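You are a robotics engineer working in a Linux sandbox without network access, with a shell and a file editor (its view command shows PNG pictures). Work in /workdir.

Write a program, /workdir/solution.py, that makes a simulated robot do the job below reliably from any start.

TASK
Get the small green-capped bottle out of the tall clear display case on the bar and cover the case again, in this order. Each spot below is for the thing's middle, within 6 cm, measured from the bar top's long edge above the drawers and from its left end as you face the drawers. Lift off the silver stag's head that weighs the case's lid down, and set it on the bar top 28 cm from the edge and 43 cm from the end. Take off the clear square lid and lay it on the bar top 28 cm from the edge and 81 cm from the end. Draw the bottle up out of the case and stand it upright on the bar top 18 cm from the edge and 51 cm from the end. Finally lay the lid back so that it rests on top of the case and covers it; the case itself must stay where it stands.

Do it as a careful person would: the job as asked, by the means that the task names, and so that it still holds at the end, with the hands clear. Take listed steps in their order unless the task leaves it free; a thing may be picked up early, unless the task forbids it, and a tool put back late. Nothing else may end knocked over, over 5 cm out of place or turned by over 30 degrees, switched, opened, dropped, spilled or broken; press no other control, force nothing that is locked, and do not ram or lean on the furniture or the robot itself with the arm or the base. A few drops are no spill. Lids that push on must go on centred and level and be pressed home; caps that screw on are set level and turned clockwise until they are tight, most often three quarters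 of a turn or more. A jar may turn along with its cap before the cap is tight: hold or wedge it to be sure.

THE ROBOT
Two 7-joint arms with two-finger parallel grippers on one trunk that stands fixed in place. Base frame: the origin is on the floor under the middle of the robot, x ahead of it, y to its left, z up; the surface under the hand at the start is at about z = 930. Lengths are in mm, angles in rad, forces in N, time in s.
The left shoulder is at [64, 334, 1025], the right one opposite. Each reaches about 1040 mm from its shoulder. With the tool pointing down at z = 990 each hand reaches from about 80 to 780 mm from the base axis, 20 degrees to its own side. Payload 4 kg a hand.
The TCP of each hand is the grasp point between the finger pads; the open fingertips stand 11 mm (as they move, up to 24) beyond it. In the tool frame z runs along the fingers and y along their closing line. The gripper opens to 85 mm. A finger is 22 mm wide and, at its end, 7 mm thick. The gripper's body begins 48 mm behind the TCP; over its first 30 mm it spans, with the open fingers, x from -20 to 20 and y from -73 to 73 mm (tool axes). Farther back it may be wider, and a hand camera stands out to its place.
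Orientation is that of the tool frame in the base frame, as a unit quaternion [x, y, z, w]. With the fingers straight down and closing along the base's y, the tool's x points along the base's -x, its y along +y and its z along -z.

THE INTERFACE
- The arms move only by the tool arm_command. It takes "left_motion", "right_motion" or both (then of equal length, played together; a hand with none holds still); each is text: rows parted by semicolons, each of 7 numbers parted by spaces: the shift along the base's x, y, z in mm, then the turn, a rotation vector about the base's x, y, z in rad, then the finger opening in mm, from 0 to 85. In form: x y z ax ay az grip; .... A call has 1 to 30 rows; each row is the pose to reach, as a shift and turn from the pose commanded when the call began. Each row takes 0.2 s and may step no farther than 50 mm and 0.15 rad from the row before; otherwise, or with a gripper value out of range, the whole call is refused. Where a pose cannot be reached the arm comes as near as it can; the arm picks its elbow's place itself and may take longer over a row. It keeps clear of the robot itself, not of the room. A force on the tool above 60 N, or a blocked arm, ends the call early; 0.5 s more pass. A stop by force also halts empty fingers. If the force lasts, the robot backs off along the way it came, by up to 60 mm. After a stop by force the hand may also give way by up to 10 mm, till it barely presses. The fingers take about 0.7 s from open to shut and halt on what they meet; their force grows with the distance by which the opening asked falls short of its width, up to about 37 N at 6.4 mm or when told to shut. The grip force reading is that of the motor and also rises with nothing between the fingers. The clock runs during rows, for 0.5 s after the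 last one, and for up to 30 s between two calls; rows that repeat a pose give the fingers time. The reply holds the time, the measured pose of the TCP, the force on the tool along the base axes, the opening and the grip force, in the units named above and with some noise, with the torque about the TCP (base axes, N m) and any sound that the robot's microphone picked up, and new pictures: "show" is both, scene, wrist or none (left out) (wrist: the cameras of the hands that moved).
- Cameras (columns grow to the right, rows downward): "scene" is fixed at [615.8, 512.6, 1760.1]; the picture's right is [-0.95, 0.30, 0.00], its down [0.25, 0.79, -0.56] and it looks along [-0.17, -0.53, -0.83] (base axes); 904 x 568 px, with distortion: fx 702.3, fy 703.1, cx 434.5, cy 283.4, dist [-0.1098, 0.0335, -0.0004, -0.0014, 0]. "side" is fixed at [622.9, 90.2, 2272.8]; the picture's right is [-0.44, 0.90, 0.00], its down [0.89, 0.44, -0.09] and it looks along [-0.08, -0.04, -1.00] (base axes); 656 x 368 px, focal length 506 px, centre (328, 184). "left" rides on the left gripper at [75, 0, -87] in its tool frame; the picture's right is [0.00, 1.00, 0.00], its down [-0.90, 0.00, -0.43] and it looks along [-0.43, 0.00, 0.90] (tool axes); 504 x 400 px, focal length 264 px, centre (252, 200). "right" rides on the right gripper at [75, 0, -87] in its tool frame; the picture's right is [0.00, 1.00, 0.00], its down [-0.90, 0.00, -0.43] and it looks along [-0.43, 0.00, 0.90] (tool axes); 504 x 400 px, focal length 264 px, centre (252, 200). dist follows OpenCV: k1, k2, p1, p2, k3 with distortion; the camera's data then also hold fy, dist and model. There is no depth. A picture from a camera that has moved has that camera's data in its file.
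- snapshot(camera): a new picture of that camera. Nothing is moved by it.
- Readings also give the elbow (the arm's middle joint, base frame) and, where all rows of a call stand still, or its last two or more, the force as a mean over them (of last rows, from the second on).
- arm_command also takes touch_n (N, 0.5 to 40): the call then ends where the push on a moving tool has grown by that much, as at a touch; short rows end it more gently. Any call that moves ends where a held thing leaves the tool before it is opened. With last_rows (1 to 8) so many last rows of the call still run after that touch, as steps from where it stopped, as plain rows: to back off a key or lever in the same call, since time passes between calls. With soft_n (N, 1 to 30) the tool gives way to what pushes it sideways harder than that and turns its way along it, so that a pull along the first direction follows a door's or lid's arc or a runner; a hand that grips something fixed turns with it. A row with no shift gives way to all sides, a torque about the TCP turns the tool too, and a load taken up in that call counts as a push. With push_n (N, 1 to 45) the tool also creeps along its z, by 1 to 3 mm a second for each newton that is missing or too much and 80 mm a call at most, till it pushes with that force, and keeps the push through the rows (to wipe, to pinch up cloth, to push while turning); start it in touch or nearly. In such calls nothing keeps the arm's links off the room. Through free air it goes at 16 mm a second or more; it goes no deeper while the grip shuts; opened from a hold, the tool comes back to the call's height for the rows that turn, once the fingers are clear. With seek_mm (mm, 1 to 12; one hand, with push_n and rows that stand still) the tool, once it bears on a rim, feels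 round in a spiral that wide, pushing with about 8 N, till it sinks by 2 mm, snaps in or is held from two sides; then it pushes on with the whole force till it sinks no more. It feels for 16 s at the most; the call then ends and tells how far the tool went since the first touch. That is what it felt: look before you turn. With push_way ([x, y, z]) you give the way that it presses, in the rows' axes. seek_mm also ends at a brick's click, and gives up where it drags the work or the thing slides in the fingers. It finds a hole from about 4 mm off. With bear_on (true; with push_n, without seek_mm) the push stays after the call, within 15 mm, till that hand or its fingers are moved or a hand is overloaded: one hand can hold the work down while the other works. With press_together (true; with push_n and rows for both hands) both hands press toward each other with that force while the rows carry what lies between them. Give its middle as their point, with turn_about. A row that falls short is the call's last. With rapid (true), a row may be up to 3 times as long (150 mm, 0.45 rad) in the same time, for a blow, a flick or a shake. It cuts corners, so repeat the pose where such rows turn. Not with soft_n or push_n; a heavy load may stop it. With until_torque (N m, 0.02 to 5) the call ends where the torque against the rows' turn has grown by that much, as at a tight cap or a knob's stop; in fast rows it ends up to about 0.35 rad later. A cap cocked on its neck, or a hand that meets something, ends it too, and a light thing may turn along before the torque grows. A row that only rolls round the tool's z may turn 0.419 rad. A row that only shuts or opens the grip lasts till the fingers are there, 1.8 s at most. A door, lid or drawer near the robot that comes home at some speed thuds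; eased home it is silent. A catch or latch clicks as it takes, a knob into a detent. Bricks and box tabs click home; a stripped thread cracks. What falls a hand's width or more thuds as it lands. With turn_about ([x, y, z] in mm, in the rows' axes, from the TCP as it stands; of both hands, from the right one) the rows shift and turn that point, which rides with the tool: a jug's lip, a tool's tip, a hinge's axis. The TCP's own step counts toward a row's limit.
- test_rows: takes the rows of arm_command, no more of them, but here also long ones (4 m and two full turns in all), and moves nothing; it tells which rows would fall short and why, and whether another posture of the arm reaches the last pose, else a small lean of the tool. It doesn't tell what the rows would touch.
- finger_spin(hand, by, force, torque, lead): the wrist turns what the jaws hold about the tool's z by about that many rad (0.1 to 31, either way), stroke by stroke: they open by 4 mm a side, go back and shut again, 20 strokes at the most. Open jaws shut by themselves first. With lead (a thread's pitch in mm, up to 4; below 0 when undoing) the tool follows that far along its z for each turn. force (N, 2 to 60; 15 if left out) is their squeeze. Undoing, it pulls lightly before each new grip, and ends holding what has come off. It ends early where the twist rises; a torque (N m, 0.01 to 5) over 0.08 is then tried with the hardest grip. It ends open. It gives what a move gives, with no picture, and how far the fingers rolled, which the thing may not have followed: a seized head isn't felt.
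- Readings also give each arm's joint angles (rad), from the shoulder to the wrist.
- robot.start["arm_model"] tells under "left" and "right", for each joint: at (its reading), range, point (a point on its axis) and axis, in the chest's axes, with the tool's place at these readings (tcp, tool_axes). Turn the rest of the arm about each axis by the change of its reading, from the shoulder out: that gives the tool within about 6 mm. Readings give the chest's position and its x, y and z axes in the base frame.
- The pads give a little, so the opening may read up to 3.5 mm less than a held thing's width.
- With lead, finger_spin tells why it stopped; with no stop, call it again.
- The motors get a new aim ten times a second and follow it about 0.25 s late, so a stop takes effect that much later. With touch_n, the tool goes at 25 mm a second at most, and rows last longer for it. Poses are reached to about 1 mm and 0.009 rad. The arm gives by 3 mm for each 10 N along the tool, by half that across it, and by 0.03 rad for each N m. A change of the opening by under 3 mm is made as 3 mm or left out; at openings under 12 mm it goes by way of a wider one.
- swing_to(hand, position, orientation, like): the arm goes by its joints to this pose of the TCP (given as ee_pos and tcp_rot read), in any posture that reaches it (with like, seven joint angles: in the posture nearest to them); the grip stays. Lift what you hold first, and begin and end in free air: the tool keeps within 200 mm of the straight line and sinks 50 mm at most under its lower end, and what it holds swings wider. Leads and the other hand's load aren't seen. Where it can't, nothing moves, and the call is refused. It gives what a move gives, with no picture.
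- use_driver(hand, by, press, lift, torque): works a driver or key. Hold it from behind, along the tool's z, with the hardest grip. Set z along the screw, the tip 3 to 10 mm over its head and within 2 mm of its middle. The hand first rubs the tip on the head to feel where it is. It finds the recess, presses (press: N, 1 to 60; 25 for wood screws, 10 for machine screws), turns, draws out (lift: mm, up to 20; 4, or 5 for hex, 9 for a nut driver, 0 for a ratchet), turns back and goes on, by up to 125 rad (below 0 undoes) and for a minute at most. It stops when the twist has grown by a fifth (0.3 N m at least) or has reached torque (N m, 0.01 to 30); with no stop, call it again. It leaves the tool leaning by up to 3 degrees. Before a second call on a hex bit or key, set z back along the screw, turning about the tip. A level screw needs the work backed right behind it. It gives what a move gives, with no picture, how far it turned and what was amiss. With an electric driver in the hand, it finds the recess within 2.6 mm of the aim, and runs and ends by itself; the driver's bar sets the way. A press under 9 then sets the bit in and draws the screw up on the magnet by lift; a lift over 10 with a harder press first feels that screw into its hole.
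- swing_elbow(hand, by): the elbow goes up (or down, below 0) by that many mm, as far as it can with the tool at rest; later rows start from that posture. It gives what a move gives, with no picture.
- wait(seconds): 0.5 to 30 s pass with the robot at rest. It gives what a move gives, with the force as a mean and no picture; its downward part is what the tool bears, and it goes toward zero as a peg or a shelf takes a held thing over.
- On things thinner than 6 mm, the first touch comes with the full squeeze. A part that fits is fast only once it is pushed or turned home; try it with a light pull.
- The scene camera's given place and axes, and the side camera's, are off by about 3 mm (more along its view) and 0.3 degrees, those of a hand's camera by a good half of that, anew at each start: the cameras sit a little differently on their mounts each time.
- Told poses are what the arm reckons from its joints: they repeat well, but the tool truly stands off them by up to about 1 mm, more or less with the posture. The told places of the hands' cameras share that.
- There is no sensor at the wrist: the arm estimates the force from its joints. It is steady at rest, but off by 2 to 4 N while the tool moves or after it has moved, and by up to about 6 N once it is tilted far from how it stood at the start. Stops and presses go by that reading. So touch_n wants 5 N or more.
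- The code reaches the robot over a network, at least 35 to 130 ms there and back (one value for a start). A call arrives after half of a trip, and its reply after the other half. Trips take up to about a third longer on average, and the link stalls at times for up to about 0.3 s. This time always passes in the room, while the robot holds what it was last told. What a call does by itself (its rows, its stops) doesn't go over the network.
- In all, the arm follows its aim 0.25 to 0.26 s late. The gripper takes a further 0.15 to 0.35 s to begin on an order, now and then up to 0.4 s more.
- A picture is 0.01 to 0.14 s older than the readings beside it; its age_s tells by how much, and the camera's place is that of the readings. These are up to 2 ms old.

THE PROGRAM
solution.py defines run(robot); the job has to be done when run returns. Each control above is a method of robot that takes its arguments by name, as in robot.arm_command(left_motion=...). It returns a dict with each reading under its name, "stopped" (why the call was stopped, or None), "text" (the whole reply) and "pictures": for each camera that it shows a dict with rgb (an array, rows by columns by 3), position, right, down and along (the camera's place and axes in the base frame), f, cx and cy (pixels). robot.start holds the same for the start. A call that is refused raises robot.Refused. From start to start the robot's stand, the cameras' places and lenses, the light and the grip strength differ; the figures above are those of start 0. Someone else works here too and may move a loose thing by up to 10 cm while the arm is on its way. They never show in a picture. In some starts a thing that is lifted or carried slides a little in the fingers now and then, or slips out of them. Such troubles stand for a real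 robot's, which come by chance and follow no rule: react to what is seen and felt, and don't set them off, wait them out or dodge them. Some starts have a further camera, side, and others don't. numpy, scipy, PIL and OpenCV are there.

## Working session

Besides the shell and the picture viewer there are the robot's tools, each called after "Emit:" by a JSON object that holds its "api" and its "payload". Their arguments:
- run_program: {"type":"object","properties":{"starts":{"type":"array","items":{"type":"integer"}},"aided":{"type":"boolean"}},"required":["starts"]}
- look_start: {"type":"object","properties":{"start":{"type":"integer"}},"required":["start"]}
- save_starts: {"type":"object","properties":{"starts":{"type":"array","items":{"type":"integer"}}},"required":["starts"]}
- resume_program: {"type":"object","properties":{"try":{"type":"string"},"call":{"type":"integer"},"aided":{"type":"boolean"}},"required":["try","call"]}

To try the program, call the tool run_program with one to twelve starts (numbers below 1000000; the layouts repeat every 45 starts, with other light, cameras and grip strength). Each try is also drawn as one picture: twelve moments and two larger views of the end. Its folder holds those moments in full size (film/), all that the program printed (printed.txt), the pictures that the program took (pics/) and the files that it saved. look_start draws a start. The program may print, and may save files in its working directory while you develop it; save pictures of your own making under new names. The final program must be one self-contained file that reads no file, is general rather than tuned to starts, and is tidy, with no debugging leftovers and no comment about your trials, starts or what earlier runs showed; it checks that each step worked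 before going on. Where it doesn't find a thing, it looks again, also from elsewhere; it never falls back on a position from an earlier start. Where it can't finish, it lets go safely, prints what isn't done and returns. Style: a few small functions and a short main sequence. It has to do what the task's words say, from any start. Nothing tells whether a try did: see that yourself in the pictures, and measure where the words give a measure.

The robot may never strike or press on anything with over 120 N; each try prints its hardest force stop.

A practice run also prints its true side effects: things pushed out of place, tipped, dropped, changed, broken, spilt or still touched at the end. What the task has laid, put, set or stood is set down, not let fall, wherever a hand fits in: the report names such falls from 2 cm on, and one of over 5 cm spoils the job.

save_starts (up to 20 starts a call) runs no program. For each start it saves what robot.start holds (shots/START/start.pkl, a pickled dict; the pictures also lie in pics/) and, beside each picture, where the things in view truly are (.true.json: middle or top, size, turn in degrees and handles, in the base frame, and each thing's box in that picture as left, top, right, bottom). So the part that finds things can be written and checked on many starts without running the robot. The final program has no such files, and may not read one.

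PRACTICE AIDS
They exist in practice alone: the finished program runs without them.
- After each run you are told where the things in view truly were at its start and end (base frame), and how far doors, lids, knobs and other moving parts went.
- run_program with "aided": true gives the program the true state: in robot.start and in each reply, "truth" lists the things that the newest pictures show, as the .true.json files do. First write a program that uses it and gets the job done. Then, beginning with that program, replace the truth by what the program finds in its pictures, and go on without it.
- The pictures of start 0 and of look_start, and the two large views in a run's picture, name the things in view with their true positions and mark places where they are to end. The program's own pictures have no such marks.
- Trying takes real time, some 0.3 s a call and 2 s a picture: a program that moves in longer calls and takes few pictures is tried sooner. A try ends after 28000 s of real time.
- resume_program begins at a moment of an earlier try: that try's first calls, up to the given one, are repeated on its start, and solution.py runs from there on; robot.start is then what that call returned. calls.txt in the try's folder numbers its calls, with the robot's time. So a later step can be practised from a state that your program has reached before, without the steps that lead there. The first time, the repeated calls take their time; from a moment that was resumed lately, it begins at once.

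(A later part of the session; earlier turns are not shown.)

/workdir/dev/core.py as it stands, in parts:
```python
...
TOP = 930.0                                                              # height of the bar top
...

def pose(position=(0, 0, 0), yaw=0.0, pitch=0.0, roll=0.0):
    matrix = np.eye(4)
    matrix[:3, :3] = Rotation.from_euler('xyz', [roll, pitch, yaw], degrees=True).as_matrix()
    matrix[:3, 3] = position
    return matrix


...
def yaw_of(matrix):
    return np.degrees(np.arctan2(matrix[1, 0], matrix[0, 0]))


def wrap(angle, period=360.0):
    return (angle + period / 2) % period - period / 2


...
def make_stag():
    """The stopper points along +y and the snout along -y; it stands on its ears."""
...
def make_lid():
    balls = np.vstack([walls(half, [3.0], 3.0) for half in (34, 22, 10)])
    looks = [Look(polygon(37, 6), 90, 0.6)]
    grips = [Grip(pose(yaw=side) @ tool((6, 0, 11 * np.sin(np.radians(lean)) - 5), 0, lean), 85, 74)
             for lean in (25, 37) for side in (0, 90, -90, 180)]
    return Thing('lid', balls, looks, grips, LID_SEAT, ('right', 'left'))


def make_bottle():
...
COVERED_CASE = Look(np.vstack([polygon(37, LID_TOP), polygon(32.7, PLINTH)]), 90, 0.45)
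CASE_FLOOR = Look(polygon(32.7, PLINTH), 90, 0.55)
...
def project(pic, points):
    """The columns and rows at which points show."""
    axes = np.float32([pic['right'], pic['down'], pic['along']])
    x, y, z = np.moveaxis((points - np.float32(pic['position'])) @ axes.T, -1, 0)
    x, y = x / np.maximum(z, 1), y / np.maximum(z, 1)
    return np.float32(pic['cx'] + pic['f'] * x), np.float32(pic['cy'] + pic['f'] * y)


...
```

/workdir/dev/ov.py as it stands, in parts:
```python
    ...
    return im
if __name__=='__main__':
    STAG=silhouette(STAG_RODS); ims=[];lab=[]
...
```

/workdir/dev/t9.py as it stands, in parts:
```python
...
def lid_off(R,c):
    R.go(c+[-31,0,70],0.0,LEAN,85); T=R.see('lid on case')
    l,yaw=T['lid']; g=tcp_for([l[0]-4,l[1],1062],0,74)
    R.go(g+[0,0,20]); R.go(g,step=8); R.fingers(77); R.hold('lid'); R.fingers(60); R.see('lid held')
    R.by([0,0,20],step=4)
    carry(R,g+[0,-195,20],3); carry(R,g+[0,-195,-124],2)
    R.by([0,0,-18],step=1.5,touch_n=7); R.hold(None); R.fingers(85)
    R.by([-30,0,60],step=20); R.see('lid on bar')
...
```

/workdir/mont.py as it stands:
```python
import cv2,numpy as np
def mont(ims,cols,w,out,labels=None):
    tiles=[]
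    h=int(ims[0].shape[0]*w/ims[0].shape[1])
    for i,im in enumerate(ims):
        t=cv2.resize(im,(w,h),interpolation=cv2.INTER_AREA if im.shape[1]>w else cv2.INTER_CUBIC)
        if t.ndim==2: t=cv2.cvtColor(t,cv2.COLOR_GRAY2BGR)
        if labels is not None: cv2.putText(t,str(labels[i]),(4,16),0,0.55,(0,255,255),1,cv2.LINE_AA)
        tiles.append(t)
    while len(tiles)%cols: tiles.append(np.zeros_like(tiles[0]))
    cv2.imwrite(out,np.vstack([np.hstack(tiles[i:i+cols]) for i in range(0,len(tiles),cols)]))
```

Emit:
{"api": "run_program", "payload": {"starts": [5,7,8,9,10,11,13,14,15,16,17,19], "aided": true}}

```text
start 5: the program ran to its end; ended at 160 s after 115 calls; force stops 0; side effects: none; picture: runs/020_start5/film.png
truly, at the start (base frame, mm): stag head pourer middle [652.0, 49.0, 1099.0], turned 0.0 degrees; bar top top [748.0, 50.0, 930.0], turned -90.0 degrees; display case lid middle [650.0, 50.0, 1070.0], turned 0.0 degrees; clear display case middle [650.0, 50.0, 1000.0], turned 0.0 degrees
truly, at the end (base frame, mm): stag head pourer middle [650.0, 233.0, 956.0], turned -2.0 degrees; bar top top [748.0, 50.0, 930.0], turned -90.0 degrees; display case lid middle [651.0, 51.0, 1070.0], turned 0.0 degrees; green-capped bottle middle [549.0, 152.0, 976.0], turned -90.0 degrees; clear display case middle [650.0, 50.0, 1000.0], turned 0.0 degrees; green bottle cap middle [549.0, 152.0, 1023.0], turned -90.0 degrees
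truly, parts that move: top left bar cupboard drawer slides from 0 (shut) to 455 (open) mm: 0 at the start, 0 to 0 on the way, 0 at the end; second left bar cupboard drawer slides from 0 (shut) to 455 (open) mm: 0 at the start, 0 to 0 on the way, 0 at the end; atomiser button slides from 0 (shut) to 4 (open) mm: -0 at the start, -0 to -0 on the way, -0 at the end; gift box lid turns from 0 (shut) to 170 (open) degrees: -0 at the start, -0 to -0 on the way, -0 at the end
t=160 calls 115 pics 20

start 7: the program ran to its end; ended at 127 s after 135 calls; force stops 0; side effects: none; picture: runs/020_start7/film.png
truly, at the start (base frame, mm): stag head pourer middle [602.0, -51.0, 1099.0], turned 0.0 degrees; bar top top [697.0, -50.0, 930.0], turned -90.0 degrees; display case lid middle [600.0, -50.0, 1070.0], turned 0.0 degrees; clear display case middle [600.0, -50.0, 1000.0], turned 0.0 degrees
truly, at the end (base frame, mm): stag head pourer middle [608.0, 136.0, 956.0], turned 1.0 degrees; bar top top [697.0, -50.0, 930.0], turned -90.0 degrees; display case lid middle [617.0, -242.0, 933.0], turned 0.0 degrees; green-capped bottle middle [600.0, -50.0, 1004.0], turned -90.0 degrees; clear display case middle [600.0, -50.0, 1000.0], turned 0.0 degrees; green bottle cap middle [600.0, -50.0, 1051.0], turned -90.0 degrees
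truly, parts that move: right bar cupboard drawer slides from 0 (shut) to 455 (open) mm: 0 at the start, 0 to 0 on the way, 0 at the end; top left bar cupboard drawer slides from 0 (shut) to 455 (open) mm: 0 at the start, 0 to 0 on the way, 0 at the end; second left bar cupboard drawer slides from 0 (shut) to 455 (open) mm: 0 at the start, 0 to 0 on the way, 0 at the end; atomiser button slides from 0 (shut) to 4 (open) mm: -0 at the start, -0 to -0 on the way, -0 at the end; gift box lid turns from 0 (shut) to 170 (open) degrees: -0 at the start, -0 to -0 on the way, -0 at the end
Not done: stopped in row 17 (left hand): the arm was blocked (hand on the other arm); the commanded pose is now the measured one
t=127 calls 135 pics 21

start 8: the program ran to its end; ended at 250 s after 177 calls; force stops 0; side effects: none; picture: runs/020_start8/film.png
truly, at the start (base frame, mm): stag head pourer middle [552.0, -1.0, 1099.0], turned 0.0 degrees; bar top top [647.0, 0.0, 930.0], turned -90.0 degrees; display case lid middle [550.0, 0.0, 1070.0], turned 0.0 degrees; clear display case middle [550.0, 0.0, 1000.0], turned 0.0 degrees
truly, at the end (base frame, mm): stag head pourer middle [557.0, 189.0, 956.0], turned 10.0 degrees; bar top top [647.0, 0.0, 930.0], turned -90.0 degrees; display case lid middle [551.0, 0.0, 1070.0], turned 0.0 degrees; green-capped bottle middle [458.0, 105.0, 976.0], turned -88.0 degrees; clear display case middle [551.0, 0.0, 1000.0], turned 0.0 degrees; green bottle cap middle [458.0, 105.0, 1023.0], turned -88.0 degrees; hip flask cap middle [772.0, -443.0, 1022.0], turned -102.0 degrees; round hip flask middle [772.0, -443.0, 977.0], turned -102.0 degrees
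truly, parts that move: gift box lid turns from 0 (shut) to 170 (open) degrees: -0 at the start, -0 to -0 on the way, -0 at the end
stag's head: it slipped out of the fingers
bottle: it slipped out of the fingers
t=250 calls 177 pics 30

start 9: the program ran to its end; ended at 154 s after 115 calls; force stops 0; side effects: none; picture: runs/020_start9/film.png
truly, at the start (base frame, mm): stag head pourer middle [652.0, -1.0, 1099.0], turned 0.0 degrees; bar top top [747.0, 0.0, 930.0], turned -90.0 degrees; display case lid middle [650.0, 0.0, 1070.0], turned 0.0 degrees; clear display case middle [650.0, 0.0, 1000.0], turned 0.0 degrees
truly, at the end (base frame, mm): stag head pourer middle [662.0, 192.0, 956.0], turned 1.0 degrees; bar top top [747.0, 0.0, 930.0], turned -90.0 degrees; display case lid middle [651.0, 2.0, 1070.0], turned 0.0 degrees; green-capped bottle middle [565.0, 109.0, 976.0], turned -90.0 degrees; clear display case middle [650.0, 1.0, 1000.0], turned 0.0 degrees; green bottle cap middle [565.0, 109.0, 1023.0], turned -90.0 degrees
truly, parts that move: top left bar cupboard drawer slides from 0 (shut) to 455 (open) mm: 0 at the start, 0 to 0 on the way, 0 at the end; second left bar cupboard drawer slides from 0 (shut) to 455 (open) mm: 0 at the start, 0 to 0 on the way, 0 at the end; gift box lid turns from 0 (shut) to 170 (open) degrees: -0 at the start, -0 to -0 on the way, -0 at the end
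t=154 calls 115 pics 20

start 10: the program ran to its end; ended at 169 s after 119 calls; force stops 0; side effects: none; picture: runs/020_start10/film.png
truly, at the start (base frame, mm): stag head pourer middle [652.0, 49.0, 1099.0], turned 0.0 degrees; bar top top [748.0, 50.0, 930.0], turned -90.0 degrees; display case lid middle [650.0, 50.0, 1070.0], turned 0.0 degrees; clear display case middle [650.0, 50.0, 1000.0], turned 0.0 degrees
truly, at the end (base frame, mm): stag head pourer middle [654.0, 237.0, 956.0], turned -3.0 degrees; bar top top [748.0, 50.0, 930.0], turned -90.0 degrees; display case lid middle [650.0, 50.0, 1070.0], turned 0.0 degrees; green-capped bottle middle [557.0, 156.0, 976.0], turned -88.0 degrees; clear display case middle [650.0, 50.0, 1000.0], turned 0.0 degrees; green bottle cap middle [557.0, 156.0, 1023.0], turned -88.0 degrees
truly, parts that move: top left bar cupboard drawer slides from 0 (shut) to 455 (open) mm: 0 at the start, 0 to 0 on the way, 0 at the end; second left bar cupboard drawer slides from 0 (shut) to 455 (open) mm: 0 at the start, 0 to 0 on the way, 0 at the end; atomiser button slides from 0 (shut) to 4 (open) mm: -0 at the start, -0 to -0 on the way, -0 at the end; gift box lid turns from 0 (shut) to 170 (open) degrees: -0 at the start, -0 to -0 on the way, -0 at the end
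t=169 calls 119 pics 22

start 11: the program ran to its end; ended at 165 s after 130 calls; force stops 0; side effects: none; picture: runs/020_start11/film.png
truly, at the start (base frame, mm): stag head pourer middle [602.0, -1.0, 1099.0], turned 0.0 degrees; bar top top [697.0, 0.0, 930.0], turned -90.0 degrees; display case lid middle [600.0, 0.0, 1070.0], turned 0.0 degrees; clear display case middle [600.0, 0.0, 1000.0], turned 0.0 degrees
truly, at the end (base frame, mm): stag head pourer middle [598.0, 183.0, 956.0], turned -3.0 degrees; bar top top [697.0, 0.0, 930.0], turned -90.0 degrees; display case lid middle [601.0, -1.0, 1070.0], turned 0.0 degrees; green-capped bottle middle [497.0, 99.0, 976.0], turned -88.0 degrees; clear display case middle [600.0, -1.0, 1000.0], turned 0.0 degrees; green bottle cap middle [497.0, 99.0, 1023.0], turned -88.0 degrees
truly, parts that move: top left bar cupboard drawer slides from 0 (shut) to 455 (open) mm: 0 at the start, 0 to 0 on the way, 0 at the end; right bar cupboard drawer slides from 0 (shut) to 455 (open) mm: 0 at the start, 0 to 0 on the way, 0 at the end; second left bar cupboard drawer slides from 0 (shut) to 455 (open) mm: 0 at the start, 0 to 0 on the way, 0 at the end; gift box lid turns from 0 (shut) to 170 (open) degrees: -0 at the start, -0 to -0 on the way, -0 at the end
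bottle: it slipped out of the fingers
t=165 calls 130 pics 22

start 13: the program ran to its end; ended at 402 s after 1171 calls; force stops 0; side effects: dash bottle tipped; dash bottle was dropped, not set down; picture: runs/020_start13/film.png
truly, at the start (base frame, mm): stag head pourer middle [552.0, -1.0, 1099.0], turned 0.0 degrees; bar top top [647.0, 0.0, 930.0], turned -90.0 degrees; display case lid middle [550.0, 0.0, 1070.0], turned 0.0 degrees; clear display case middle [550.0, 0.0, 1000.0], turned 0.0 degrees
truly, at the end (base frame, mm): stag head pourer middle [556.0, 191.0, 956.0], turned -32.0 degrees; bar top top [647.0, 0.0, 930.0], turned -90.0 degrees; display case lid middle [548.0, -198.0, 933.0], turned -1.0 degrees; green-capped bottle middle [362.0, 211.0, 949.0], turned 171.0 degrees; clear display case middle [550.0, 3.0, 1000.0], turned 0.0 degrees; green bottle cap middle [369.0, 257.0, 949.0], turned 171.0 degrees; hip flask cap middle [772.0, -443.0, 1022.0], turned -102.0 degrees; round hip flask middle [772.0, -443.0, 977.0], turned -102.0 degrees
truly, parts that move: gift box lid turns from 0 (shut) to 170 (open) degrees: -0 at the start, -0 to -0 on the way, -0 at the end; atomiser button slides from 0 (shut) to 4 (open) mm: -0 at the start, -0 to -0 on the way, -0 at the end
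stag's head: it slipped out of the fingers
bottle: it slipped out of the fingers
bottle: no way to move it was found
bottle: no way to move it was found
bottle: no way to move it was found
bottle: no way to move it was found
bottle: no way to move it was found
bottle: no way to move it was found
bottle: no way to move it was found
bottle: no way to move it was found
Not done: the bottle could not be put in its place
t=391 calls 1171 pics 37

start 14: the program ran to its end; ended at 137 s after 163 calls; force stops 0; side effects: none; picture: runs/020_start14/film.png
truly, at the start (base frame, mm): stag head pourer middle [652.0, -1.0, 1099.0], turned 0.0 degrees; bar top top [747.0, 0.0, 930.0], turned -90.0 degrees; display case lid middle [650.0, 0.0, 1070.0], turned 0.0 degrees; clear display case middle [650.0, 0.0, 1000.0], turned 0.0 degrees
truly, at the end (base frame, mm): stag head pourer middle [751.0, 89.0, 956.0], turned -11.0 degrees; bar top top [747.0, 0.0, 930.0], turned -90.0 degrees; display case lid middle [650.0, -6.0, 1070.0], turned 2.0 degrees; clear display case middle [649.0, -5.0, 1000.0], turned 2.0 degrees
truly, parts that move: top left bar cupboard drawer slides from 0 (shut) to 455 (open) mm: 0 at the start, 0 to 0 on the way, 0 at the end; second left bar cupboard drawer slides from 0 (shut) to 455 (open) mm: 0 at the start, 0 to 0 on the way, 0 at the end; atomiser button slides from 0 (shut) to 4 (open) mm: -0 at the start, -0 to -0 on the way, -0 at the end
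stag's head: it slipped out of the fingers
stag's head: no way to move it was found
stag's head: no way to move it was found
stag's head: no way to move it was found
stag's head: no way to move it was found
stag's head: no way to move it was found
stag's head: no way to move it was found
stag's head: no way to move it was found
stag's head: no way to move it was found
Not done: the stag's head could not be put in its place
t=136 calls 163 pics 16

start 15: the program ran to its end; ended at 156 s after 119 calls; force stops 0; side effects: none; picture: runs/020_start15/film.png
truly, at the start (base frame, mm): stag head pourer middle [652.0, 49.0, 1099.0], turned 0.0 degrees; bar top top [748.0, 50.0, 930.0], turned -90.0 degrees; display case lid middle [650.0, 50.0, 1070.0], turned 0.0 degrees; clear display case middle [650.0, 50.0, 1000.0], turned 0.0 degrees
truly, at the end (base frame, mm): stag head pourer middle [651.0, 235.0, 956.0], turned -2.0 degrees; bar top top [748.0, 50.0, 930.0], turned -90.0 degrees; display case lid middle [650.0, 51.0, 1070.0], turned 0.0 degrees; green-capped bottle middle [550.0, 152.0, 976.0], turned -89.0 degrees; clear display case middle [650.0, 51.0, 1000.0], turned 0.0 degrees; green bottle cap middle [550.0, 152.0, 1023.0], turned -89.0 degrees
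truly, parts that move: top left bar cupboard drawer slides from 0 (shut) to 455 (open) mm: 0 at the start, 0 to 0 on the way, 0 at the end; second left bar cupboard drawer slides from 0 (shut) to 455 (open) mm: 0 at the start, 0 to 0 on the way, 0 at the end
t=156 calls 119 pics 22

start 16: the program ran to its end; ended at 194 s after 160 calls; force stops 0; side effects: none; picture: runs/020_start16/film.png
truly, at the start (base frame, mm): stag head pourer middle [602.0, -1.0, 1099.0], turned 0.0 degrees; bar top top [697.0, 0.0, 930.0], turned -90.0 degrees; display case lid middle [600.0, 0.0, 1070.0], turned 0.0 degrees; clear display case middle [600.0, 0.0, 1000.0], turned 0.0 degrees
truly, at the end (base frame, mm): stag head pourer middle [602.0, 185.0, 956.0], turned 0.0 degrees; bar top top [697.0, 0.0, 930.0], turned -90.0 degrees; display case lid middle [592.0, 4.0, 1070.0], turned 1.0 degrees; green-capped bottle middle [502.0, 108.0, 976.0], turned -71.0 degrees; clear display case middle [591.0, 4.0, 1000.0], turned 1.0 degrees; green bottle cap middle [502.0, 108.0, 1023.0], turned -71.0 degrees
truly, parts that move: top left bar cupboard drawer slides from 0 (shut) to 455 (open) mm: 0 at the start, 0 to 0 on the way, 0 at the end; right bar cupboard drawer slides from 0 (shut) to 455 (open) mm: 0 at the start, 0 to 0 on the way, 0 at the end; second left bar cupboard drawer slides from 0 (shut) to 455 (open) mm: 0 at the start, 0 to 0 on the way, 0 at the end
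bottle: it slipped out of the fingers
bottle: it slipped out of the fingers
lid: it is not where it was
t=194 calls 160 pics 28

start 17: the program ran to its end; ended at 176 s after 169 calls; force stops 0; side effects: none; picture: runs/020_start17/film.png
truly, at the start (base frame, mm): stag head pourer middle [602.0, -51.0, 1099.0], turned 0.0 degrees; bar top top [697.0, -50.0, 930.0], turned -90.0 degrees; display case lid middle [600.0, -50.0, 1070.0], turned 0.0 degrees; clear display case middle [600.0, -50.0, 1000.0], turned 0.0 degrees
truly, at the end (base frame, mm): stag head pourer middle [604.0, 136.0, 956.0], turned 0.0 degrees; bar top top [697.0, -50.0, 930.0], turned -90.0 degrees; display case lid middle [600.0, -46.0, 1070.0], turned 0.0 degrees; green-capped bottle middle [505.0, 55.0, 976.0], turned -90.0 degrees; clear display case middle [601.0, -46.0, 1000.0], turned 0.0 degrees; green bottle cap middle [505.0, 55.0, 1023.0], turned -90.0 degrees
truly, parts that move: right bar cupboard drawer slides from 0 (shut) to 455 (open) mm: 0 at the start, 0 to 0 on the way, 0 at the end; top left bar cupboard drawer slides from 0 (shut) to 455 (open) mm: 0 at the start, 0 to 0 on the way, 0 at the end; second left bar cupboard drawer slides from 0 (shut) to 455 (open) mm: 0 at the start, 0 to 0 on the way, 0 at the end
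lid: it is not where it was
lid: it is not where it was
lid: it is not where it was
lid: it is not where it was
lid: it is not where it was
lid: it is not where it was
t=176 calls 169 pics 32

start 19: the program ran to its end; ended at 161 s after 120 calls; force stops 0; side effects: none; picture: runs/020_start19/film.png
truly, at the start (base frame, mm): stag head pourer middle [652.0, -1.0, 1099.0], turned 0.0 degrees; bar top top [747.0, 0.0, 930.0], turned -90.0 degrees; display case lid middle [650.0, 0.0, 1070.0], turned 0.0 degrees; clear display case middle [650.0, 0.0, 1000.0], turned 0.0 degrees
truly, at the end (base frame, mm): stag head pourer middle [656.0, 188.0, 956.0], turned -2.0 degrees; bar top top [747.0, 0.0, 930.0], turned -90.0 degrees; display case lid middle [650.0, 1.0, 1070.0], turned 0.0 degrees; green-capped bottle middle [557.0, 104.0, 976.0], turned -87.0 degrees; clear display case middle [650.0, 1.0, 1000.0], turned 0.0 degrees; green bottle cap middle [557.0, 104.0, 1023.0], turned -87.0 degrees
truly, parts that move: top left bar cupboard drawer slides from 0 (shut) to 455 (open) mm: 0 at the start, 0 to 0 on the way, 0 at the end; second left bar cupboard drawer slides from 0 (shut) to 455 (open) mm: 0 at the start, 0 to 0 on the way, 0 at the end; gift box lid turns from 0 (shut) to 170 (open) degrees: -0 at the start, -0 to -0 on the way, -0 at the end
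t=161 calls 120 pics 22
```

```bash
cd /workdir && for n in 8 11 13 14 16; do echo "== $n"; grep -B4 -A3 '!! place' runs/020_start$n/log.txt | grep -v '^--' | grep -v let_go | cut -c1-190; done
```

```text
== 8
  46.0    l [ 552.9   31.8 1094.6] f [ 0.4 -2.5  1.7] w 19.2 gf 0.1  | [ 552.   -1. 1099.] y0 t1
  47.6    l [ 552.9   31.8 1094.5] f [ 0.5 -2.4  1.8] w 16.4 gf 37.2  | [ 553.   -1. 1099.] y-2 t1
  47.6 place stag's head
  49.0    l [ 554.4   99.  1116. ] f [ 0.3 -1.5  1. ] w 2.4 gf 0.0 stopped in row 4 (left hand): the held thing left the tool;  | [ 552.   -8. 1099.] y6 t1
  49.0 !! place stag's head Mishap('it slipped out of the fingers')
  50.7    l [ 554.5   99.1 1115.6] f [ 0.2 -1.1  0.4] w 14.4 gf 0.1  | [ 552.   -8. 1099.] y6 t1
  51.7    l [ 553.6  143.2 1139.5] f [ 0.6 -3.3  2.5] w 14.4 gf 0.0  | [ 552.   -8. 1099.] y6 t1
 137.5    l [ 546.6   -0.2 1067.1] f [ 1.7 -1.7  2.3] w 23.6 gf 0.0  | [ 550.   -1. 1004.] y-90 t0
 139.2    l [ 546.6   -0.2 1067.2] f [ 1.6 -1.9  2.4] w 21.2 gf 37.0  | [ 550.    0. 1005.] y-90 t0
 139.2 place bottle
 140.4    l [ 546.     0.4 1138.7] f [-0.5  0.3  1.5] w 7.6 gf 0.0 stopped in row 4 (left hand): the held thing left the tool;  | [ 554.    0. 1005.] y-90 t0
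 140.4 !! place bottle Mishap('it slipped out of the fingers')
 141.8    l [ 546.2    0.3 1138.3] f [-0.2 -0.3  1.5] w 19.6 gf 0.2  | [ 554.    0. 1004.] y-90 t0
 142.8    l [ 524.7    0.7 1184. ] f [ 1.7 -1.5  0.5] w 19.6 gf 0.2  | [ 554.    0. 1004.] y-90 t0
== 11
  94.5    l [ 597.1   -1.2 1067.6] f [-1.  -1.2 -0.7] w 24.1 gf 0.1  | [ 600.   -2. 1004.] y-90 t0
  96.1    l [ 597.1   -1.2 1067.7] f [-1.  -1.5 -0.7] w 21.2 gf 36.2  | [ 600.   -2. 1004.] y-90 t0
  96.1 place bottle
  97.6    l [ 596.8   -1.1 1164.7] f [-0.5  0.  -2.1] w 6.5 gf 0.1 stopped in row 5 (left hand): the held thing left the tool;  | [ 600.   -4. 1005.] y-90 t1
  97.6 !! place bottle Mishap('it slipped out of the fingers')
  99.2    l [ 596.9   -1.  1165.1] f [-0.9  0.2 -1.9] w 18.4 gf 0.0  | [ 600.   -5. 1004.] y-90 t0
 100.1    l [ 575.4   -0.2 1210.2] f [ 0.8 -1.5 -1.7] w 18.4 gf 0.1  | [ 600.   -5. 1004.] y-90 t0
== 13
  45.7    l [ 554.5   34.8 1094.7] f [ 0.1 -1.3  4.3] w 19.6 gf 0.1  | [ 553.   -1. 1099.] y-1 t1
  47.3    l [ 554.6   34.9 1094.6] f [ 0.1 -1.2  4.2] w 16.0 gf 40.3  | [ 554.   -1. 1099.] y-2 t1
  47.3 place stag's head
  48.7    l [ 552.8   98.3 1115.7] f [-1.4 -0.6  3.2] w 0.9 gf 0.0 stopped in row 4 (left hand): the held thing left the tool;  | [ 553.   -2. 1099.] y-8 t1
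  48.7 !! place stag's head Mishap('it slipped out of the fingers')
  50.3    l [ 552.7   98.6 1115.7] f [-1.3 -0.5  3.2] w 12.8 gf 0.0  | [ 553.   -2. 1099.] y-8 t1
  51.5    l [ 552.1  142.3 1139.4] f [-2.2 -2.8  3.4] w 12.8 gf 0.1  | [ 553.   -2. 1099.] y-8 t1
 134.2    l [ 546.2    4.6 1067.9] f [-0.4 -0.9  3.9] w 23.6 gf 0.1  | [ 550.    3. 1004.] y-90 t0
 135.8    l [ 546.2    4.6 1067.9] f [-0.3 -1.1  4. ] w 21.2 gf 40.8  | [ 550.    3. 1005.] y-90 t1
 135.8 place bottle
 139.1    l [ 444.8  102.8 1183.5] f [ 0.2 -0.9  1.6] w 7.1 gf 0.0 stopped in row 13 (left hand): the held thing left the tool; heard: thud | [448. 199. 950.] y174 t91
 139.1 !! place bottle Mishap('it slipped out of the fingers')
 140.7    l [ 444.8  102.6 1183.6] f [ 0.1 -0.5  1.7] w 19.2 gf 0.1  | [362. 211. 949.] y171 t91
 141.7    l [ 423.2  103.1 1229.4] f [ 0.3 -1.1  3.4] w 19.2 gf 0.1  | [362. 211. 949.] y171 t91
== 14
  41.5    l [ 651.8   30.  1094.6] f [ 0.1 -1.7 -2.2] w 19.2 gf 0.1  | [ 652.   -1. 1099.] y0 t1
  43.0    l [ 651.8   30.  1094.5] f [ 0.2 -1.7 -2.2] w 16.3 gf 37.8  | [ 652.   -1. 1099.] y-2 t1
  43.0 place stag's head
  44.9    l [ 661.5  166.9 1115.6] f [ 1.4 -2.4 -2.4] w 2.4 gf 0.0 stopped in row 7 (left hand): the held thing left the tool;  heard: thud | [749.  89. 961.] y-4 t14
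  44.9 !! place stag's head Mishap('it slipped out of the fingers')
  46.4    l [ 661.5  166.9 1115.6] f [ 1.8 -1.9 -2.7] w 14.4 gf 0.0  | [751.  89. 956.] y-11 t1
  47.4    l [ 661.6  210.7 1139. ] f [ 1.1 -0.5 -2.9] w 14.4 gf 0.1  | [751.  89. 956.] y-11 t1
== 16
  97.8    l [ 593.9   -0.4 1066.6] f [-1.5 -0.9 -0.4] w 24.0 gf 0.0  | [ 600.    0. 1004.] y-90 t0
  99.6    l [ 593.9   -0.3 1066.7] f [-1.6 -0.8 -0.1] w 21.3 gf 40.6  | [ 600.    0. 1005.] y-90 t0
  99.6 place bottle
 101.3    l [ 594.2   -0.5 1180.7] f [-0.5  0.3 -2.1] w 5.9 gf 0.0 stopped in row 6 (left hand): the held thing left the tool;  | [ 596.   -1. 1004.] y-86 t0
 101.3 !! place bottle Mishap('it slipped out of the fingers')
 102.9    l [ 594.2   -0.4 1180.7] f [-0.5  0.2 -2.1] w 18.1 gf 0.1  | [ 596.    0. 1004.] y-86 t0
 103.9    l [ 573.3   -0.6 1225.8] f [-2.6  0.4 -3. ] w 18.1 gf 0.1  | [ 596.    0. 1004.] y-86 t0
 112.8    l [ 590.8   -1.1 1067.6] f [-2.5 -1.  -2.1] w 24.0 gf 0.2  | [ 596.    0. 1004.] y-86 t0
 114.5    l [ 590.8   -1.1 1067.6] f [-2.7 -0.9 -2.1] w 21.3 gf 41.3  | [ 596.   -1. 1005.] y-86 t0
 114.5 place bottle
 116.3    l [ 590.8   -0.1 1192.4] f [-0.3 -0.2 -1.7] w 6.5 gf 0.1 stopped in row 6 (left hand): the held thing left the tool;  | [ 592.    4. 1004.] y-71 t0
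 116.3 !! place bottle Mishap('it slipped out of the fingers')
 117.8    l [ 590.8   -0.2 1192.4] f [-0.5 -0.6 -2.4] w 18.4 gf 0.1  | [ 592.    4. 1004.] y-71 t0
 118.8    l [ 569.8   -0.3 1237. ] f [-1.8  0.6 -2. ] w 18.4 gf 0.1  | [ 592.    4. 1004.] y-71 t0
```

```bash
cd /workdir && echo == 7; grep -v match runs/020_start7/log.txt | sed -n '/find lid/,$p' | cut -c1-230 | awk 'NR<26 || NR>1000'; grep -v match runs/020_start7/log.txt | tail -14 | cut -c1-230
```

```text
== 7
  55.3 find lid
  59.6    l [ 399.7  340.  1189. ] f [ 0.1  2.  -2.2] w 28.3 gf 0.0  
  62.9    r [ 569.3  -53.1 1164.1] f [ 0.7 -0.8 -1. ] w 85.3 gf 0.0  
  62.9    pic 7
  62.9   notice lid True [ 599.4  -50.4 1067. ] y-0.1 look 0 | true [ 600.  -50. 1070.] y0 t0
  62.9 plan lid
  62.9 pick lid
  64.8    r [ 578.5  -49.  1124.3] f [-0.5 -0.4 -0.2] w 85.3 gf 0.1  | [ 600.  -50. 1070.] y0 t0
  64.8    pic 8
  64.8   notice lid True [ 599.3  -50.6 1067. ] y-0.2 look 0 | true [ 600.  -50. 1070.] y0 t0
  65.7    r [ 578.   -50.8 1127.1] f [ 1.9  0.6 -0.1] w 85.3 gf 0.0  | [ 600.  -50. 1070.] y0 t0
  68.5    r [ 598.1  -49.8 1080.6] f [-0.2 -1.1 -0.2] w 85.3 gf 0.0  | [ 600.  -50. 1070.] y0 t0
  70.5    r [ 598.2  -50.7 1080.7] f [ 0.  -1.3  0. ] w 77.2 gf 0.0  | [ 600.  -50. 1070.] y0 t0
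  72.0    r [ 598.2  -50.6 1081. ] f [-0.1 -1.1  0.4] w 74.1 gf 40.6  | [ 600.  -51. 1070.] y0 t0
  72.0 place lid
  75.9    r [ 615.5 -242.1  967.2] f [-0.3  0.   0.8] w 74.1 gf 41.1  | [ 617. -242.  956.] y0 t0
  80.5    r [ 615.4 -241.9  948.6] f [-0.6 -0.7  1.6] w 74.1 gf 40.6 stopped in row 21 (right hand): the force on the tool change | [ 617. -242.  938.] y0 t0
  82.1    r [ 615.4 -241.8  948.7] f [-0.1 -0.4  1. ] w 85.3 gf 0.0  | [ 617. -242.  933.] y0 t0
  83.1    r [ 593.7 -242.1  993.8] f [-0.1 -1.9 -1.4] w 85.3 gf 0.1  | [ 617. -242.  933.] y0 t0
  83.1 find lid
  84.1    r [ 588.1 -241.9 1025.2] f [ 2.   0.2 -1.2] w 85.3 gf 0.1  
  84.1    pic 9
  84.1   notice lid True [ 616.6 -242.5  930. ] y0.3 look 0 | true [ 617. -242.  933.] y0 t0
  84.1 find bottle
  86.3    r [ 400.3 -340.3 1189.7] f [ 2.7 -1.6 -0.7] w 85.3 gf 0.0  
 115.3    test: left hand would fall short: row 2, 3 (row 2: joint 4 at its end (1 is at the shoulder); short by 117.0 mm and 0.0 rad; no clear posture reaches the last pose from here)
 115.3    test: left hand would fall short: row 2, 3 (row 2: joint 4 at its end (1 is at the shoulder); short by 42.0 mm and 0.017 rad; no clear posture reaches the last pose from here)
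 115.3    test: left hand would fall short: row 2, 3 (row 2: joint 4, 6 at its end (1 is at the shoulder); short by 171.0 mm and 0.175 rad; no clear posture reaches the last pose from he
 115.3    test: left hand would fall short: row 2, 3 (row 2: joint 4, 6 at its end (1 is at the shoulder); short by 161.0 mm and 0.157 rad; no clear posture reaches the last pose from he
 115.3    test: left hand would fall short: row 2, 3 (row 2: joint 4 at its end (1 is at the shoulder); short by 74.0 mm and 0.087 rad; no clear posture reaches the last pose from here)
 115.3    test: left hand would fall short: row 3 (row 3: joint 4 at its end (1 is at the shoulder); short by 171.0 mm and 0.192 rad; no clear posture reaches the last pose from here)
 115.3   notice bottle False [599.8 -52.2 958. ] y-0.8 look 0 | true [ 600.  -50. 1004.] y-90 t0
 115.3    test: left hand would fall short: row 3 (row 3: joint 4 at its end (1 is at the shoulder); short by 236.0 mm and 0.0 rad; no clear posture reaches the last pose from here)
 115.3    test: left hand would fall short: row 3 (row 3: the arm would meet the other arm; short by 220.0 mm and 0.087 rad; no clear posture reaches the last pose from here)
 115.3    test: left hand would fall short: row 2, 3 (row 2: joint 6 at its end (1 is at the shoulder); short by 78.0 mm and 0.087 rad; no clear posture reaches the last pose from here)
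 115.3    test: left hand would fall short: row 2, 3 (row 2: joint 6 at its end (1 is at the shoulder); short by 82.0 mm and 0.087 rad; no clear posture reaches the last pose from here)
 115.3    test: left hand would fall short: row 3 (row 3: joint 4 at its end (1 is at the shoulder); short by 151.0 mm and 0.157 rad; no clear posture reaches the last pose from here)
 126.7    l [ 382.5 -342.5 1176.7] f [-0.6  7.5 -2.2] w 28.3 gf 0.1 stopped in row 17 (left hand): the arm was blocked (hand on  
 126.7 !! find bottle Mishap('stopped in row 17 (left hand): the arm was blocked (hand on the other arm); the commanded pose is now the measured one')
```

```bash
cd /workdir && grep -v 'test:' runs/020_start7/log.txt | sed -n '/find bottle/,$p' | cut -c1-150 | head -40; grep 'test:' runs/020_start7/log.txt | head -3 | cut -c1-200; echo; grep -v 'test:' runs/020_start17/log.txt | sed -n '/find lid/,$p' | cut -c1-150 | head -36
cat > /tmp/m.py <<'EOF'
import pickle,sys,glob
sys.path.insert(0,'.'); sys.path.insert(0,'dev')
from mont import *
ims=[];lab=[]
for a in sys.argv[2:]:
    run,idx=a.split(':'); D=pickle.load(open(f'runs/{run}/data.pkl','rb'))
    for i in idx.split(','):
        e=D[int(i)]; ims.append(e['pic']['rgb'][...,::-1].copy()); lab.append(f"{run} {i} {e['label']}")
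c=int(sys.argv[1]); mont(ims,c,min(504,1600//c),'v/a.png',lab)
EOF
cp /tmp/m.py dev/pics.py; python3 dev/pics.py 3 020_start7:10,11,12 020_start17:7,8,9
```

```text
  84.1 find bottle
  86.3    r [ 400.3 -340.3 1189.7] f [ 2.7 -1.6 -0.7] w 85.3 gf 0.0  
  89.2    l [ 570.9  -52.6 1144.6] f [ 0.   2.9 -3.2] w 28.3 gf 0.0  
  89.2    pic 10
  89.2      match n24 r40 z930 -> 0.20 [569.3 -19.2] y0.0 (0.0s)
  89.2      match n48 r30 z930 -> 0.98 [599.7 -51.9] y-0.8 (0.0s)
  89.2      match n24 r30 z958 -> 0.62 [600.6 -52.7] y-0.8 (0.0s)
  89.2   notice bottle False [599.8 -52.2 958. ] y-0.8 look 0 | true [ 600.  -50. 1004.] y-90 t0
  90.3    l [ 571.8  -51.9 1158.8] f [ 1.2  1.8 -2.7] w 28.3 gf 0.1  
  90.3    pic 11
  90.3      match n24 r170 z930 -> 0.26 [511.4  51.8] y0.0 (0.0s)
  90.3      match n48 r30 z930 -> 0.98 [599.7 -51.9] y0.2 (0.0s)
  90.3      match n24 r30 z958 -> 0.57 [601.1 -52.7] y0.2 (0.0s)
  90.3   notice bottle False [599.8 -52.2 958. ] y-0.8 look 0 | true [ 600.  -50. 1004.] y-90 t0
  91.7    l [ 571.7    0.3 1157.6] f [ 0.6  2.4 -0.9] w 28.3 gf 0.1  
  91.7    pic 12
  91.7      match n24 r170 z930 -> 0.28 [772.3   2.9] y0.0 (0.0s)
  91.7      match n48 r30 z930 -> 0.70 [600.2 -59.9] y0.1 (0.0s)
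  91.7      match n24 r30 z958 -> 0.50 [600.9 -52.6] y0.1 (0.0s)
  91.7   notice bottle False [599.8 -52.2 958. ] y-0.8 look 0 | true [ 600.  -50. 1004.] y-90 t0
  93.4    l [ 691.3   -0.8 1158.7] f [ 0.4  0.3 -0.9] w 28.3 gf 0.0  
  93.4    pic 13
  93.4      match n24 r170 z930 -> 0.65 [858.8   4.7] y0.0 (0.0s)
  93.4      match n48 r30 z930 -> 0.38 [602.  -46.5] y2.5 (0.0s)
  93.4      match n24 r30 z958 -> 0.29 [604.1 -26.1] y0.1 (0.0s)
  93.4   notice bottle False [599.8 -52.2 958. ] y-0.8 look 0 | true [ 600.  -50. 1004.] y-90 t0
  96.0    l [ 392.     1.  1159.3] f [ 0.2  3.1 -2.2] w 28.3 gf 0.0  
  96.0    pic 14
  96.0      match n24 r170 z930 -> 0.28 [330.1 105.8] y0.0 (0.0s)
  96.0      match n48 r30 z930 -> 0.58 [589.3 -53.8] y-5.6 (0.0s)
  96.0      match n24 r30 z958 -> 0.22 [591.7 -49.8] y-5.6 (0.0s)
  96.0   notice bottle False [599.8 -52.2 958. ] y-0.8 look 0 | true [ 600.  -50. 1004.] y-90 t0
  98.8    l [ 539.8 -189.8 1143.4] f [-0.1  3.9 -2.4] w 28.3 gf 0.1  
  98.8    pic 15
  98.8      match n24 r170 z930 -> 0.33 [ 589.9 -105.1] y0.0 (0.0s)
  98.8      match n48 r30 z930 -> 0.47 [624.5 -65.4] y-2.6 (0.0s)
  98.8      match n24 r30 z958 -> 0.52 [601.3 -53.6] y-5.6 (0.0s)
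  98.8   notice bottle False [599.8 -52.2 958. ] y-0.8 look 0 | true [ 600.  -50. 1004.] y-90 t0
 100.6    l [ 657.9 -190.  1143.5] f [-0.3  4.2 -3.6] w 28.3 gf 0.0  
 100.6    pic 16
  96.0    test: left hand would fall short: row 2 (row 2: joint 4 at its end (1 is at the shoulder); short by 87.0 mm and 0.0 rad; no clear posture reaches the last pose from here; it do
  96.0    test: left hand would fall short: row 1 (row 1: the arm would meet the other arm; short by 12.0 mm and 0.017 rad; no clear posture reaches the last pose from here; it does with
  96.0    test: left hand would fall short: row 2 (row 2: the arm is stretched; short by 160.0 mm and 0.384 rad; no clear posture reaches the last pose from here)

  54.5 find lid
  58.9    l [ 399.9  339.8 1188.2] f [ 1.5 -1.8  1.4] w 27.5 gf 0.0  
  62.1    r [ 571.6  -52.2 1162.6] f [ 2.6 -0.5 -1.8] w 85.3 gf 0.1  
  62.1    pic 7
  62.1      match n48 r40 z930 -> 0.56 [571.5 -21.4] y0.1 (0.0s)
  62.1      match n48 r30 z930 -> 0.56 [599.  -66.2] y0.8 (0.0s)
  62.1      match n48 r30 z1067 -> 0.96 [599.1 -48.9] y-0.0 (0.0s)
  62.1   notice lid True [ 599.1  -48.9 1067. ] y-0.0 look 0 | true [ 600.  -50. 1070.] y0 t0
  62.1 plan lid
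  62.1 pick lid
  63.8    r [ 577.4  -47.8 1126.2] f [ 2.6 -0.5 -0.4] w 85.3 gf 0.0  | [ 600.  -50. 1070.] y0 t0
  63.8    pic 8
  63.8      match n48 r30 z930 -> 0.72 [598.9 -49.3] y-0.4 (0.0s)
  63.8      match n48 r30 z1067 -> 0.61 [597.8 -44.9] y0.0 (0.0s)
  63.8   notice lid True [ 597.8  -44.9 1067. ] y0.0 look 0 | true [ 600.  -50. 1070.] y0 t0
  64.7    r [ 576.8  -44.8 1125.6] f [ 3.3 -0.9 -0.7] w 85.3 gf 0.1  | [ 600.  -50. 1070.] y0 t0
  67.3    r [ 597.2  -45.4 1081.3] f [ 2.6  1.2 -0.9] w 85.3 gf 0.1  | [ 600.  -50. 1070.] y0 t0
  68.8    r [ 596.9  -45.3 1081.3] f [ 2.  -1.1 -1.1] w 77.2 gf 0.4  | [ 600.  -47. 1070.] y0 t0
  70.3    r [ 596.9  -45.5 1081.6] f [ 2.2 -1.6  0.2] w 74.1 gf 31.6  | [ 601.  -46. 1070.] y0 t0
  70.3 place lid
  74.1    r [ 607.2 -244.8  967.3] f [ 0.6 -1.2 -1.6] w 74.1 gf 32.2  | [ 611. -245.  956.] y0 t0
  78.8    r [ 607.9 -244.7  948.3] f [0.8 0.3 0.2] w 74.1 gf 32.1 stopped in row 21 (right hand): the force on the tool change | [ 612. -245.  937.] y
  80.3    r [ 607.9 -244.7  948.3] f [ 0.8  0.4 -0.3] w 84.7 gf 0.1  | [ 611. -245.  933.] y0 t0
  81.3    r [ 585.9 -244.8  993.3] f [ 0.8  0.6 -2.2] w 84.7 gf 0.0  | [ 611. -245.  933.] y0 t0
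  81.3 find lid
  82.1    r [ 580.  -244.3 1024.6] f [ 1.1 -1.6 -2.1] w 84.7 gf 0.0  
  82.1    pic 9
  82.1      match n48 r40 z930 -> 0.78 [ 610.7 -244.6] y-0.3 (0.1s)
  82.1   notice lid True [ 610.7 -244.6  930. ] y-0.3 look 0 | true [ 611. -245.  933.] y0 t0
  82.1 find bottle
  84.2    r [ 400. -339. 1190.] f [ 1.5  0.4 -1. ] w 84.7 gf 0.0  
  87.0    l [ 572.5  -51.2 1144.4] f [0.  0.8 1.5] w 27.5 gf 0.0  
  87.0    pic 10
  87.0      match n24 r40 z930 -> 0.26 [571.6 -82.2] y0.0 (0.0s)
  87.0      match n48 r30 z930 -> 0.91 [602.7 -47.8] y1.1 (0.0s)
  87.0      match n24 r30 z958 -> 0.99 [602.5 -47.1] y1.1 (0.0s)
```

View /workdir/v/a.png

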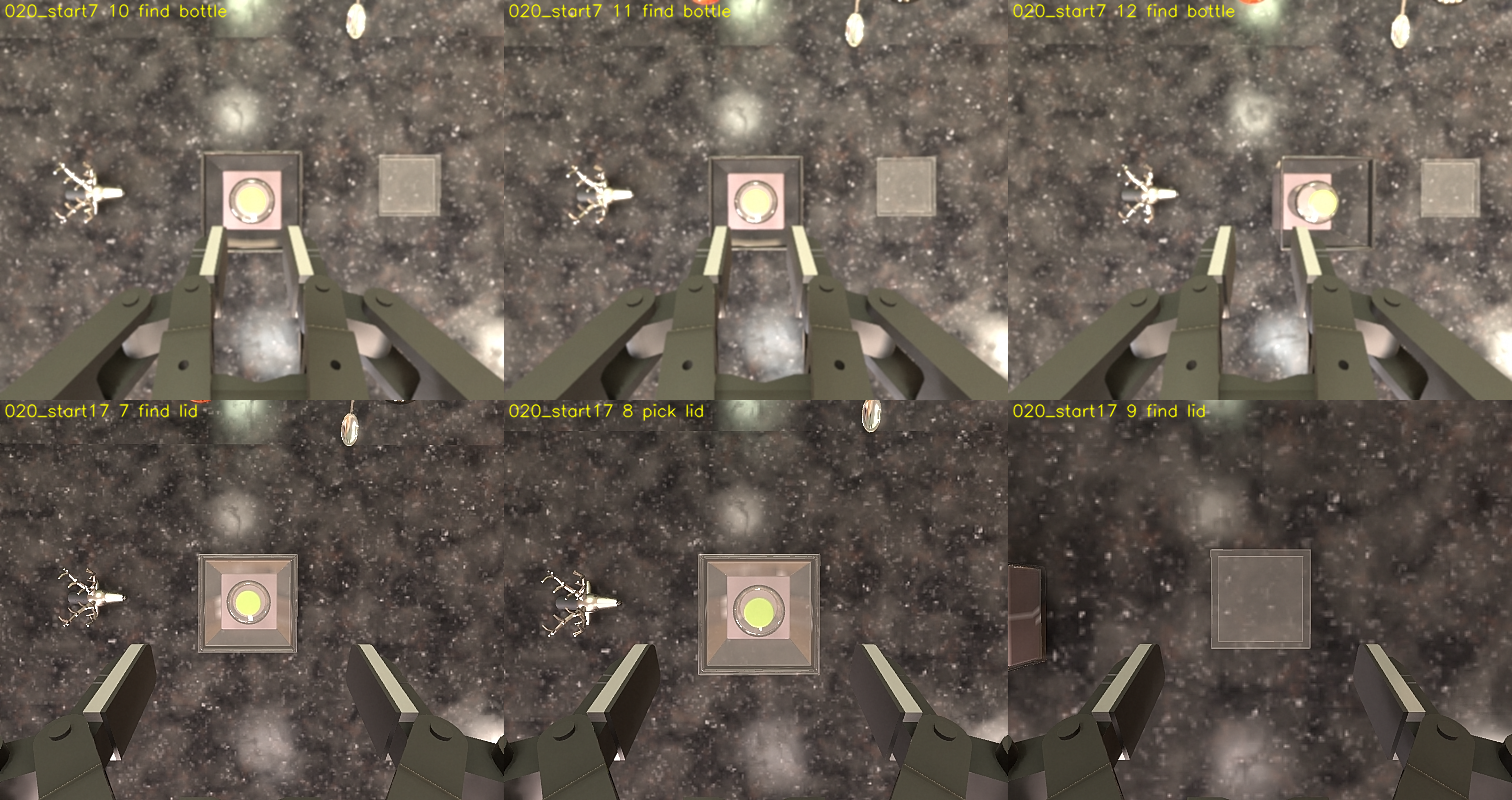

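```bash
cd /workdir && cat > dev/ev3.py <<'EOF'
import pickle,glob,sys,time,importlib
sys.path.insert(0,'dev'); sys.path.insert(0,'.')
import core
from core import *
np.set_printoptions(precision=2,suppress=True,linewidth=200)
stag,lid,bottle=make_stag(),make_lid(),make_bottle()
N=dict(stag='stag head pourer',lid='display case lid',case='clear display case',bottle='green-capped bottle')
def cases(pattern='runs/0[12][0-9]_*'):
    for run in sorted(glob.glob(pattern)):
        if int(run[5:8])<19: continue
        for i,e in enumerate(pickle.load(open(run+'/data.pkl','rb'))):
            T={k:e['truth'].get(n) for k,n in N.items()}; pic=e['pic']; lb=e['label']; tag=run[5:]+':%d'%i
            def aimed(p):
                u,v=project(pic,np.float32([p])); d=np.linalg.norm(pic['position']-p); return abs(u[0]-252)<70 and -70<v[0]-200<90 and d<290
            for k,th,zc in (('stag',stag,26),('lid',lid,3),('bottle',bottle,46.5)):
                t=T[k]
                if not t or t['tilt']>4: continue
                z=t['centre'][2]-zc; home=z>940; xy=np.array(t['centre'][:2],float)
                if k=='stag': a=np.radians(t['yaw']); xy=xy+[-np.cos(a)-np.sin(a),-np.sin(a)+np.cos(a)]
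                if k in lb.replace("stag's",'stag') and 'align' not in lb and aimed(np.r_[xy,z+th.looks[0].outline[:,2].mean()]):
                    yield f"{k} {'home' if home else 'bar'} {lb.split()[0]}",tag,pic,th.looks[0],pose(np.r_[xy,TOP+th.home if home else TOP],t['yaw'])
                if k=='lid' and 'align' in lb: yield 'lid held',tag,pic,th.looks[0],pose(np.r_[xy,z],t['yaw'])
            c=T['case']
            if c and aimed(np.r_[c['centre'][:2],1040]) and 'stag' not in lb:
                at=pose(np.r_[c['centre'][:2],TOP],c['yaw'])
                yield ('plinth '+lb.split('/')[-1] if lb!='survey' else 'case survey'),tag,pic,(CASE_FLOOR if lb!='survey' else COVERED_CASE),at
def evaluate(C,only='',verbose=True,fn=None):
    res={}; rng=np.random.default_rng(0)
    for k,tag,pic,look,at in C:
        if only not in k: continue
        g=at.copy(); g[:2,3]+=rng.uniform(-8,8,2); s,p=(fn or core.match)(pic,look,g,30)
        h=at.copy(); h[:3,3]+=[100,0,0] if at[2,3]>TOP else [-20,-105*np.sign(at[1,3]+1e-3)*-1,0]; h[2,3]=TOP
        s0,_=(fn or core.match)(pic,look,h,30)
        res.setdefault(k,[]).append((tag,np.r_[(p-at)[:2,3],wrap(yaw_of(p)-yaw_of(at),look.period or 1e-9),s,s0]))
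    for k,v in sorted(res.items()):
        A=np.array([x[1] for x in v]); print('%-20s'%k,len(A),'med',np.median(A,0)[:4],'sd',A.std(0)[:3],'score min %.2f p10 %.2f bg max %.2f'%(A[:,3].min(),np.percentile(A[:,3],10),A[:,4].max()))
        if verbose:
            for r,a in [x for x in v if np.abs(x[1][:3]).max()>4.5][:4]: print('       ',r,a)
if __name__=='__main__':
    evaluate(list(cases()),sys.argv[1] if len(sys.argv)>1 else '')
EOF
python3 dev/ev3.py
```

```text
bottle bar find      20 med [1.64 0.68 0.   0.96] sd [1.4  1.24 0.  ] score min 0.76 p10 0.88 bg max 0.18
bottle home find     18 med [1.   0.36 0.   0.99] sd [1.44 1.69 0.  ] score min 0.49 p10 0.61 bg max 0.17
bottle home pick     15 med [0.73 0.8  0.   0.99] sd [1.42 1.08 0.  ] score min 0.98 p10 0.98 bg max 0.18
case survey          26 med [ 1.08  0.81 -0.15  0.63] sd [2.16 1.57 0.37] score min 0.48 p10 0.52 bg max 0.25
        019_start0:2 [ 5.86  3.97 -0.65  0.56  0.23]
        020_start13:2 [7.1  2.13 0.16 0.48 0.21]
lid bar find         32 med [-0.21  0.89 -0.14  0.93] sd [0.75 1.36 0.35] score min 0.76 p10 0.81 bg max 0.34
lid bar pick         18 med [-0.67  0.76 -0.1   0.9 ] sd [0.97 1.09 0.33] score min 0.43 p10 0.47 bg max 0.34
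lid held             31 med [-0.47  0.64  0.14  0.76] sd [0.93 1.05 0.48] score min 0.51 p10 0.54 bg max 0.35
lid home find        23 med [-0.26  1.08 -0.08  0.95] sd [0.92 1.25 0.45] score min 0.91 p10 0.92 bg max 0.45
lid home pick        13 med [-0.52  0.59 -0.18  0.9 ] sd [0.78 1.3  0.26] score min 0.59 p10 0.78 bg max 0.43
plinth align         31 med [-0.36  0.84 -0.02  0.8 ] sd [1.13 0.92 0.17] score min 0.74 p10 0.75 bg max 0.45
plinth covered       2 med [ 0.93  1.   -0.39  0.86] sd [0.4  0.13 0.28] score min 0.86 p10 0.86 bg max 0.33
plinth find bottle   19 med [0.92 0.63 0.16 0.94] sd [1.67 3.76 0.85] score min 0.58 p10 0.76 bg max 0.39
        020_start13:20 [  2.66 -10.07  -0.24   0.58   0.28]
        020_start7:12 [ 0.11 -9.87  0.13  0.71  0.38]
plinth find lid      23 med [-0.52  0.96  0.    0.83] sd [0.94 1.42 0.21] score min 0.69 p10 0.74 bg max 0.33
        020_start13:11 [0.42 4.53 0.14 0.69 0.3 ]
plinth pick bottle   15 med [0.48 2.04 0.01 0.95] sd [1.6  1.3  0.97] score min 0.77 p10 0.85 bg max 0.43
        020_start15:11 [3.04 4.62 0.39 0.94 0.39]
plinth pick lid      13 med [-0.76  0.77 -0.12  0.81] sd [0.8  1.33 0.33] score min 0.65 p10 0.72 bg max 0.34
stag bar find        31 med [ 1.59 -3.69  0.53  0.66] sd [1.36 2.46 0.47] score min 0.58 p10 0.63 bg max 0.18
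        020_start11:6 [ 1.75 -4.59  0.02  0.65  0.15]
        020_start14:8 [ 0.34 -6.58  0.99  0.7   0.14]
        020_start14:9 [ 0.24 -6.72  0.69  0.72  0.13]
        020_start14:10 [ 0.39 -6.46  0.87  0.7   0.13]
stag bar pick        1 med [ 2.8  -3.81 -0.43  0.52] sd [0. 0. 0.] score min 0.52 p10 0.52 bg max 0.14
stag home find       15 med [ 2.02 -2.5   0.22  0.47] sd [1.37 1.84 0.77] score min 0.41 p10 0.44 bg max 0.21
        020_start11:4 [ 1.16 -4.84 -0.68  0.51  0.19]
        020_start14:4 [ 0.53 -6.3   0.43  0.44  0.19]
        020_start17:4 [ 1.6  -5.25  1.11  0.46  0.19]
        020_start8:4 [ 2.02 -4.95 -0.69  0.47  0.16]
stag home pick       15 med [ 2.47 -1.42  0.15  0.44] sd [1.3  2.04 0.69] score min 0.39 p10 0.40 bg max 0.21
        020_start11:5 [ 1.44 -4.51  1.24  0.41  0.18]
        020_start14:5 [ 0.56 -5.85  0.6   0.5   0.19]
```

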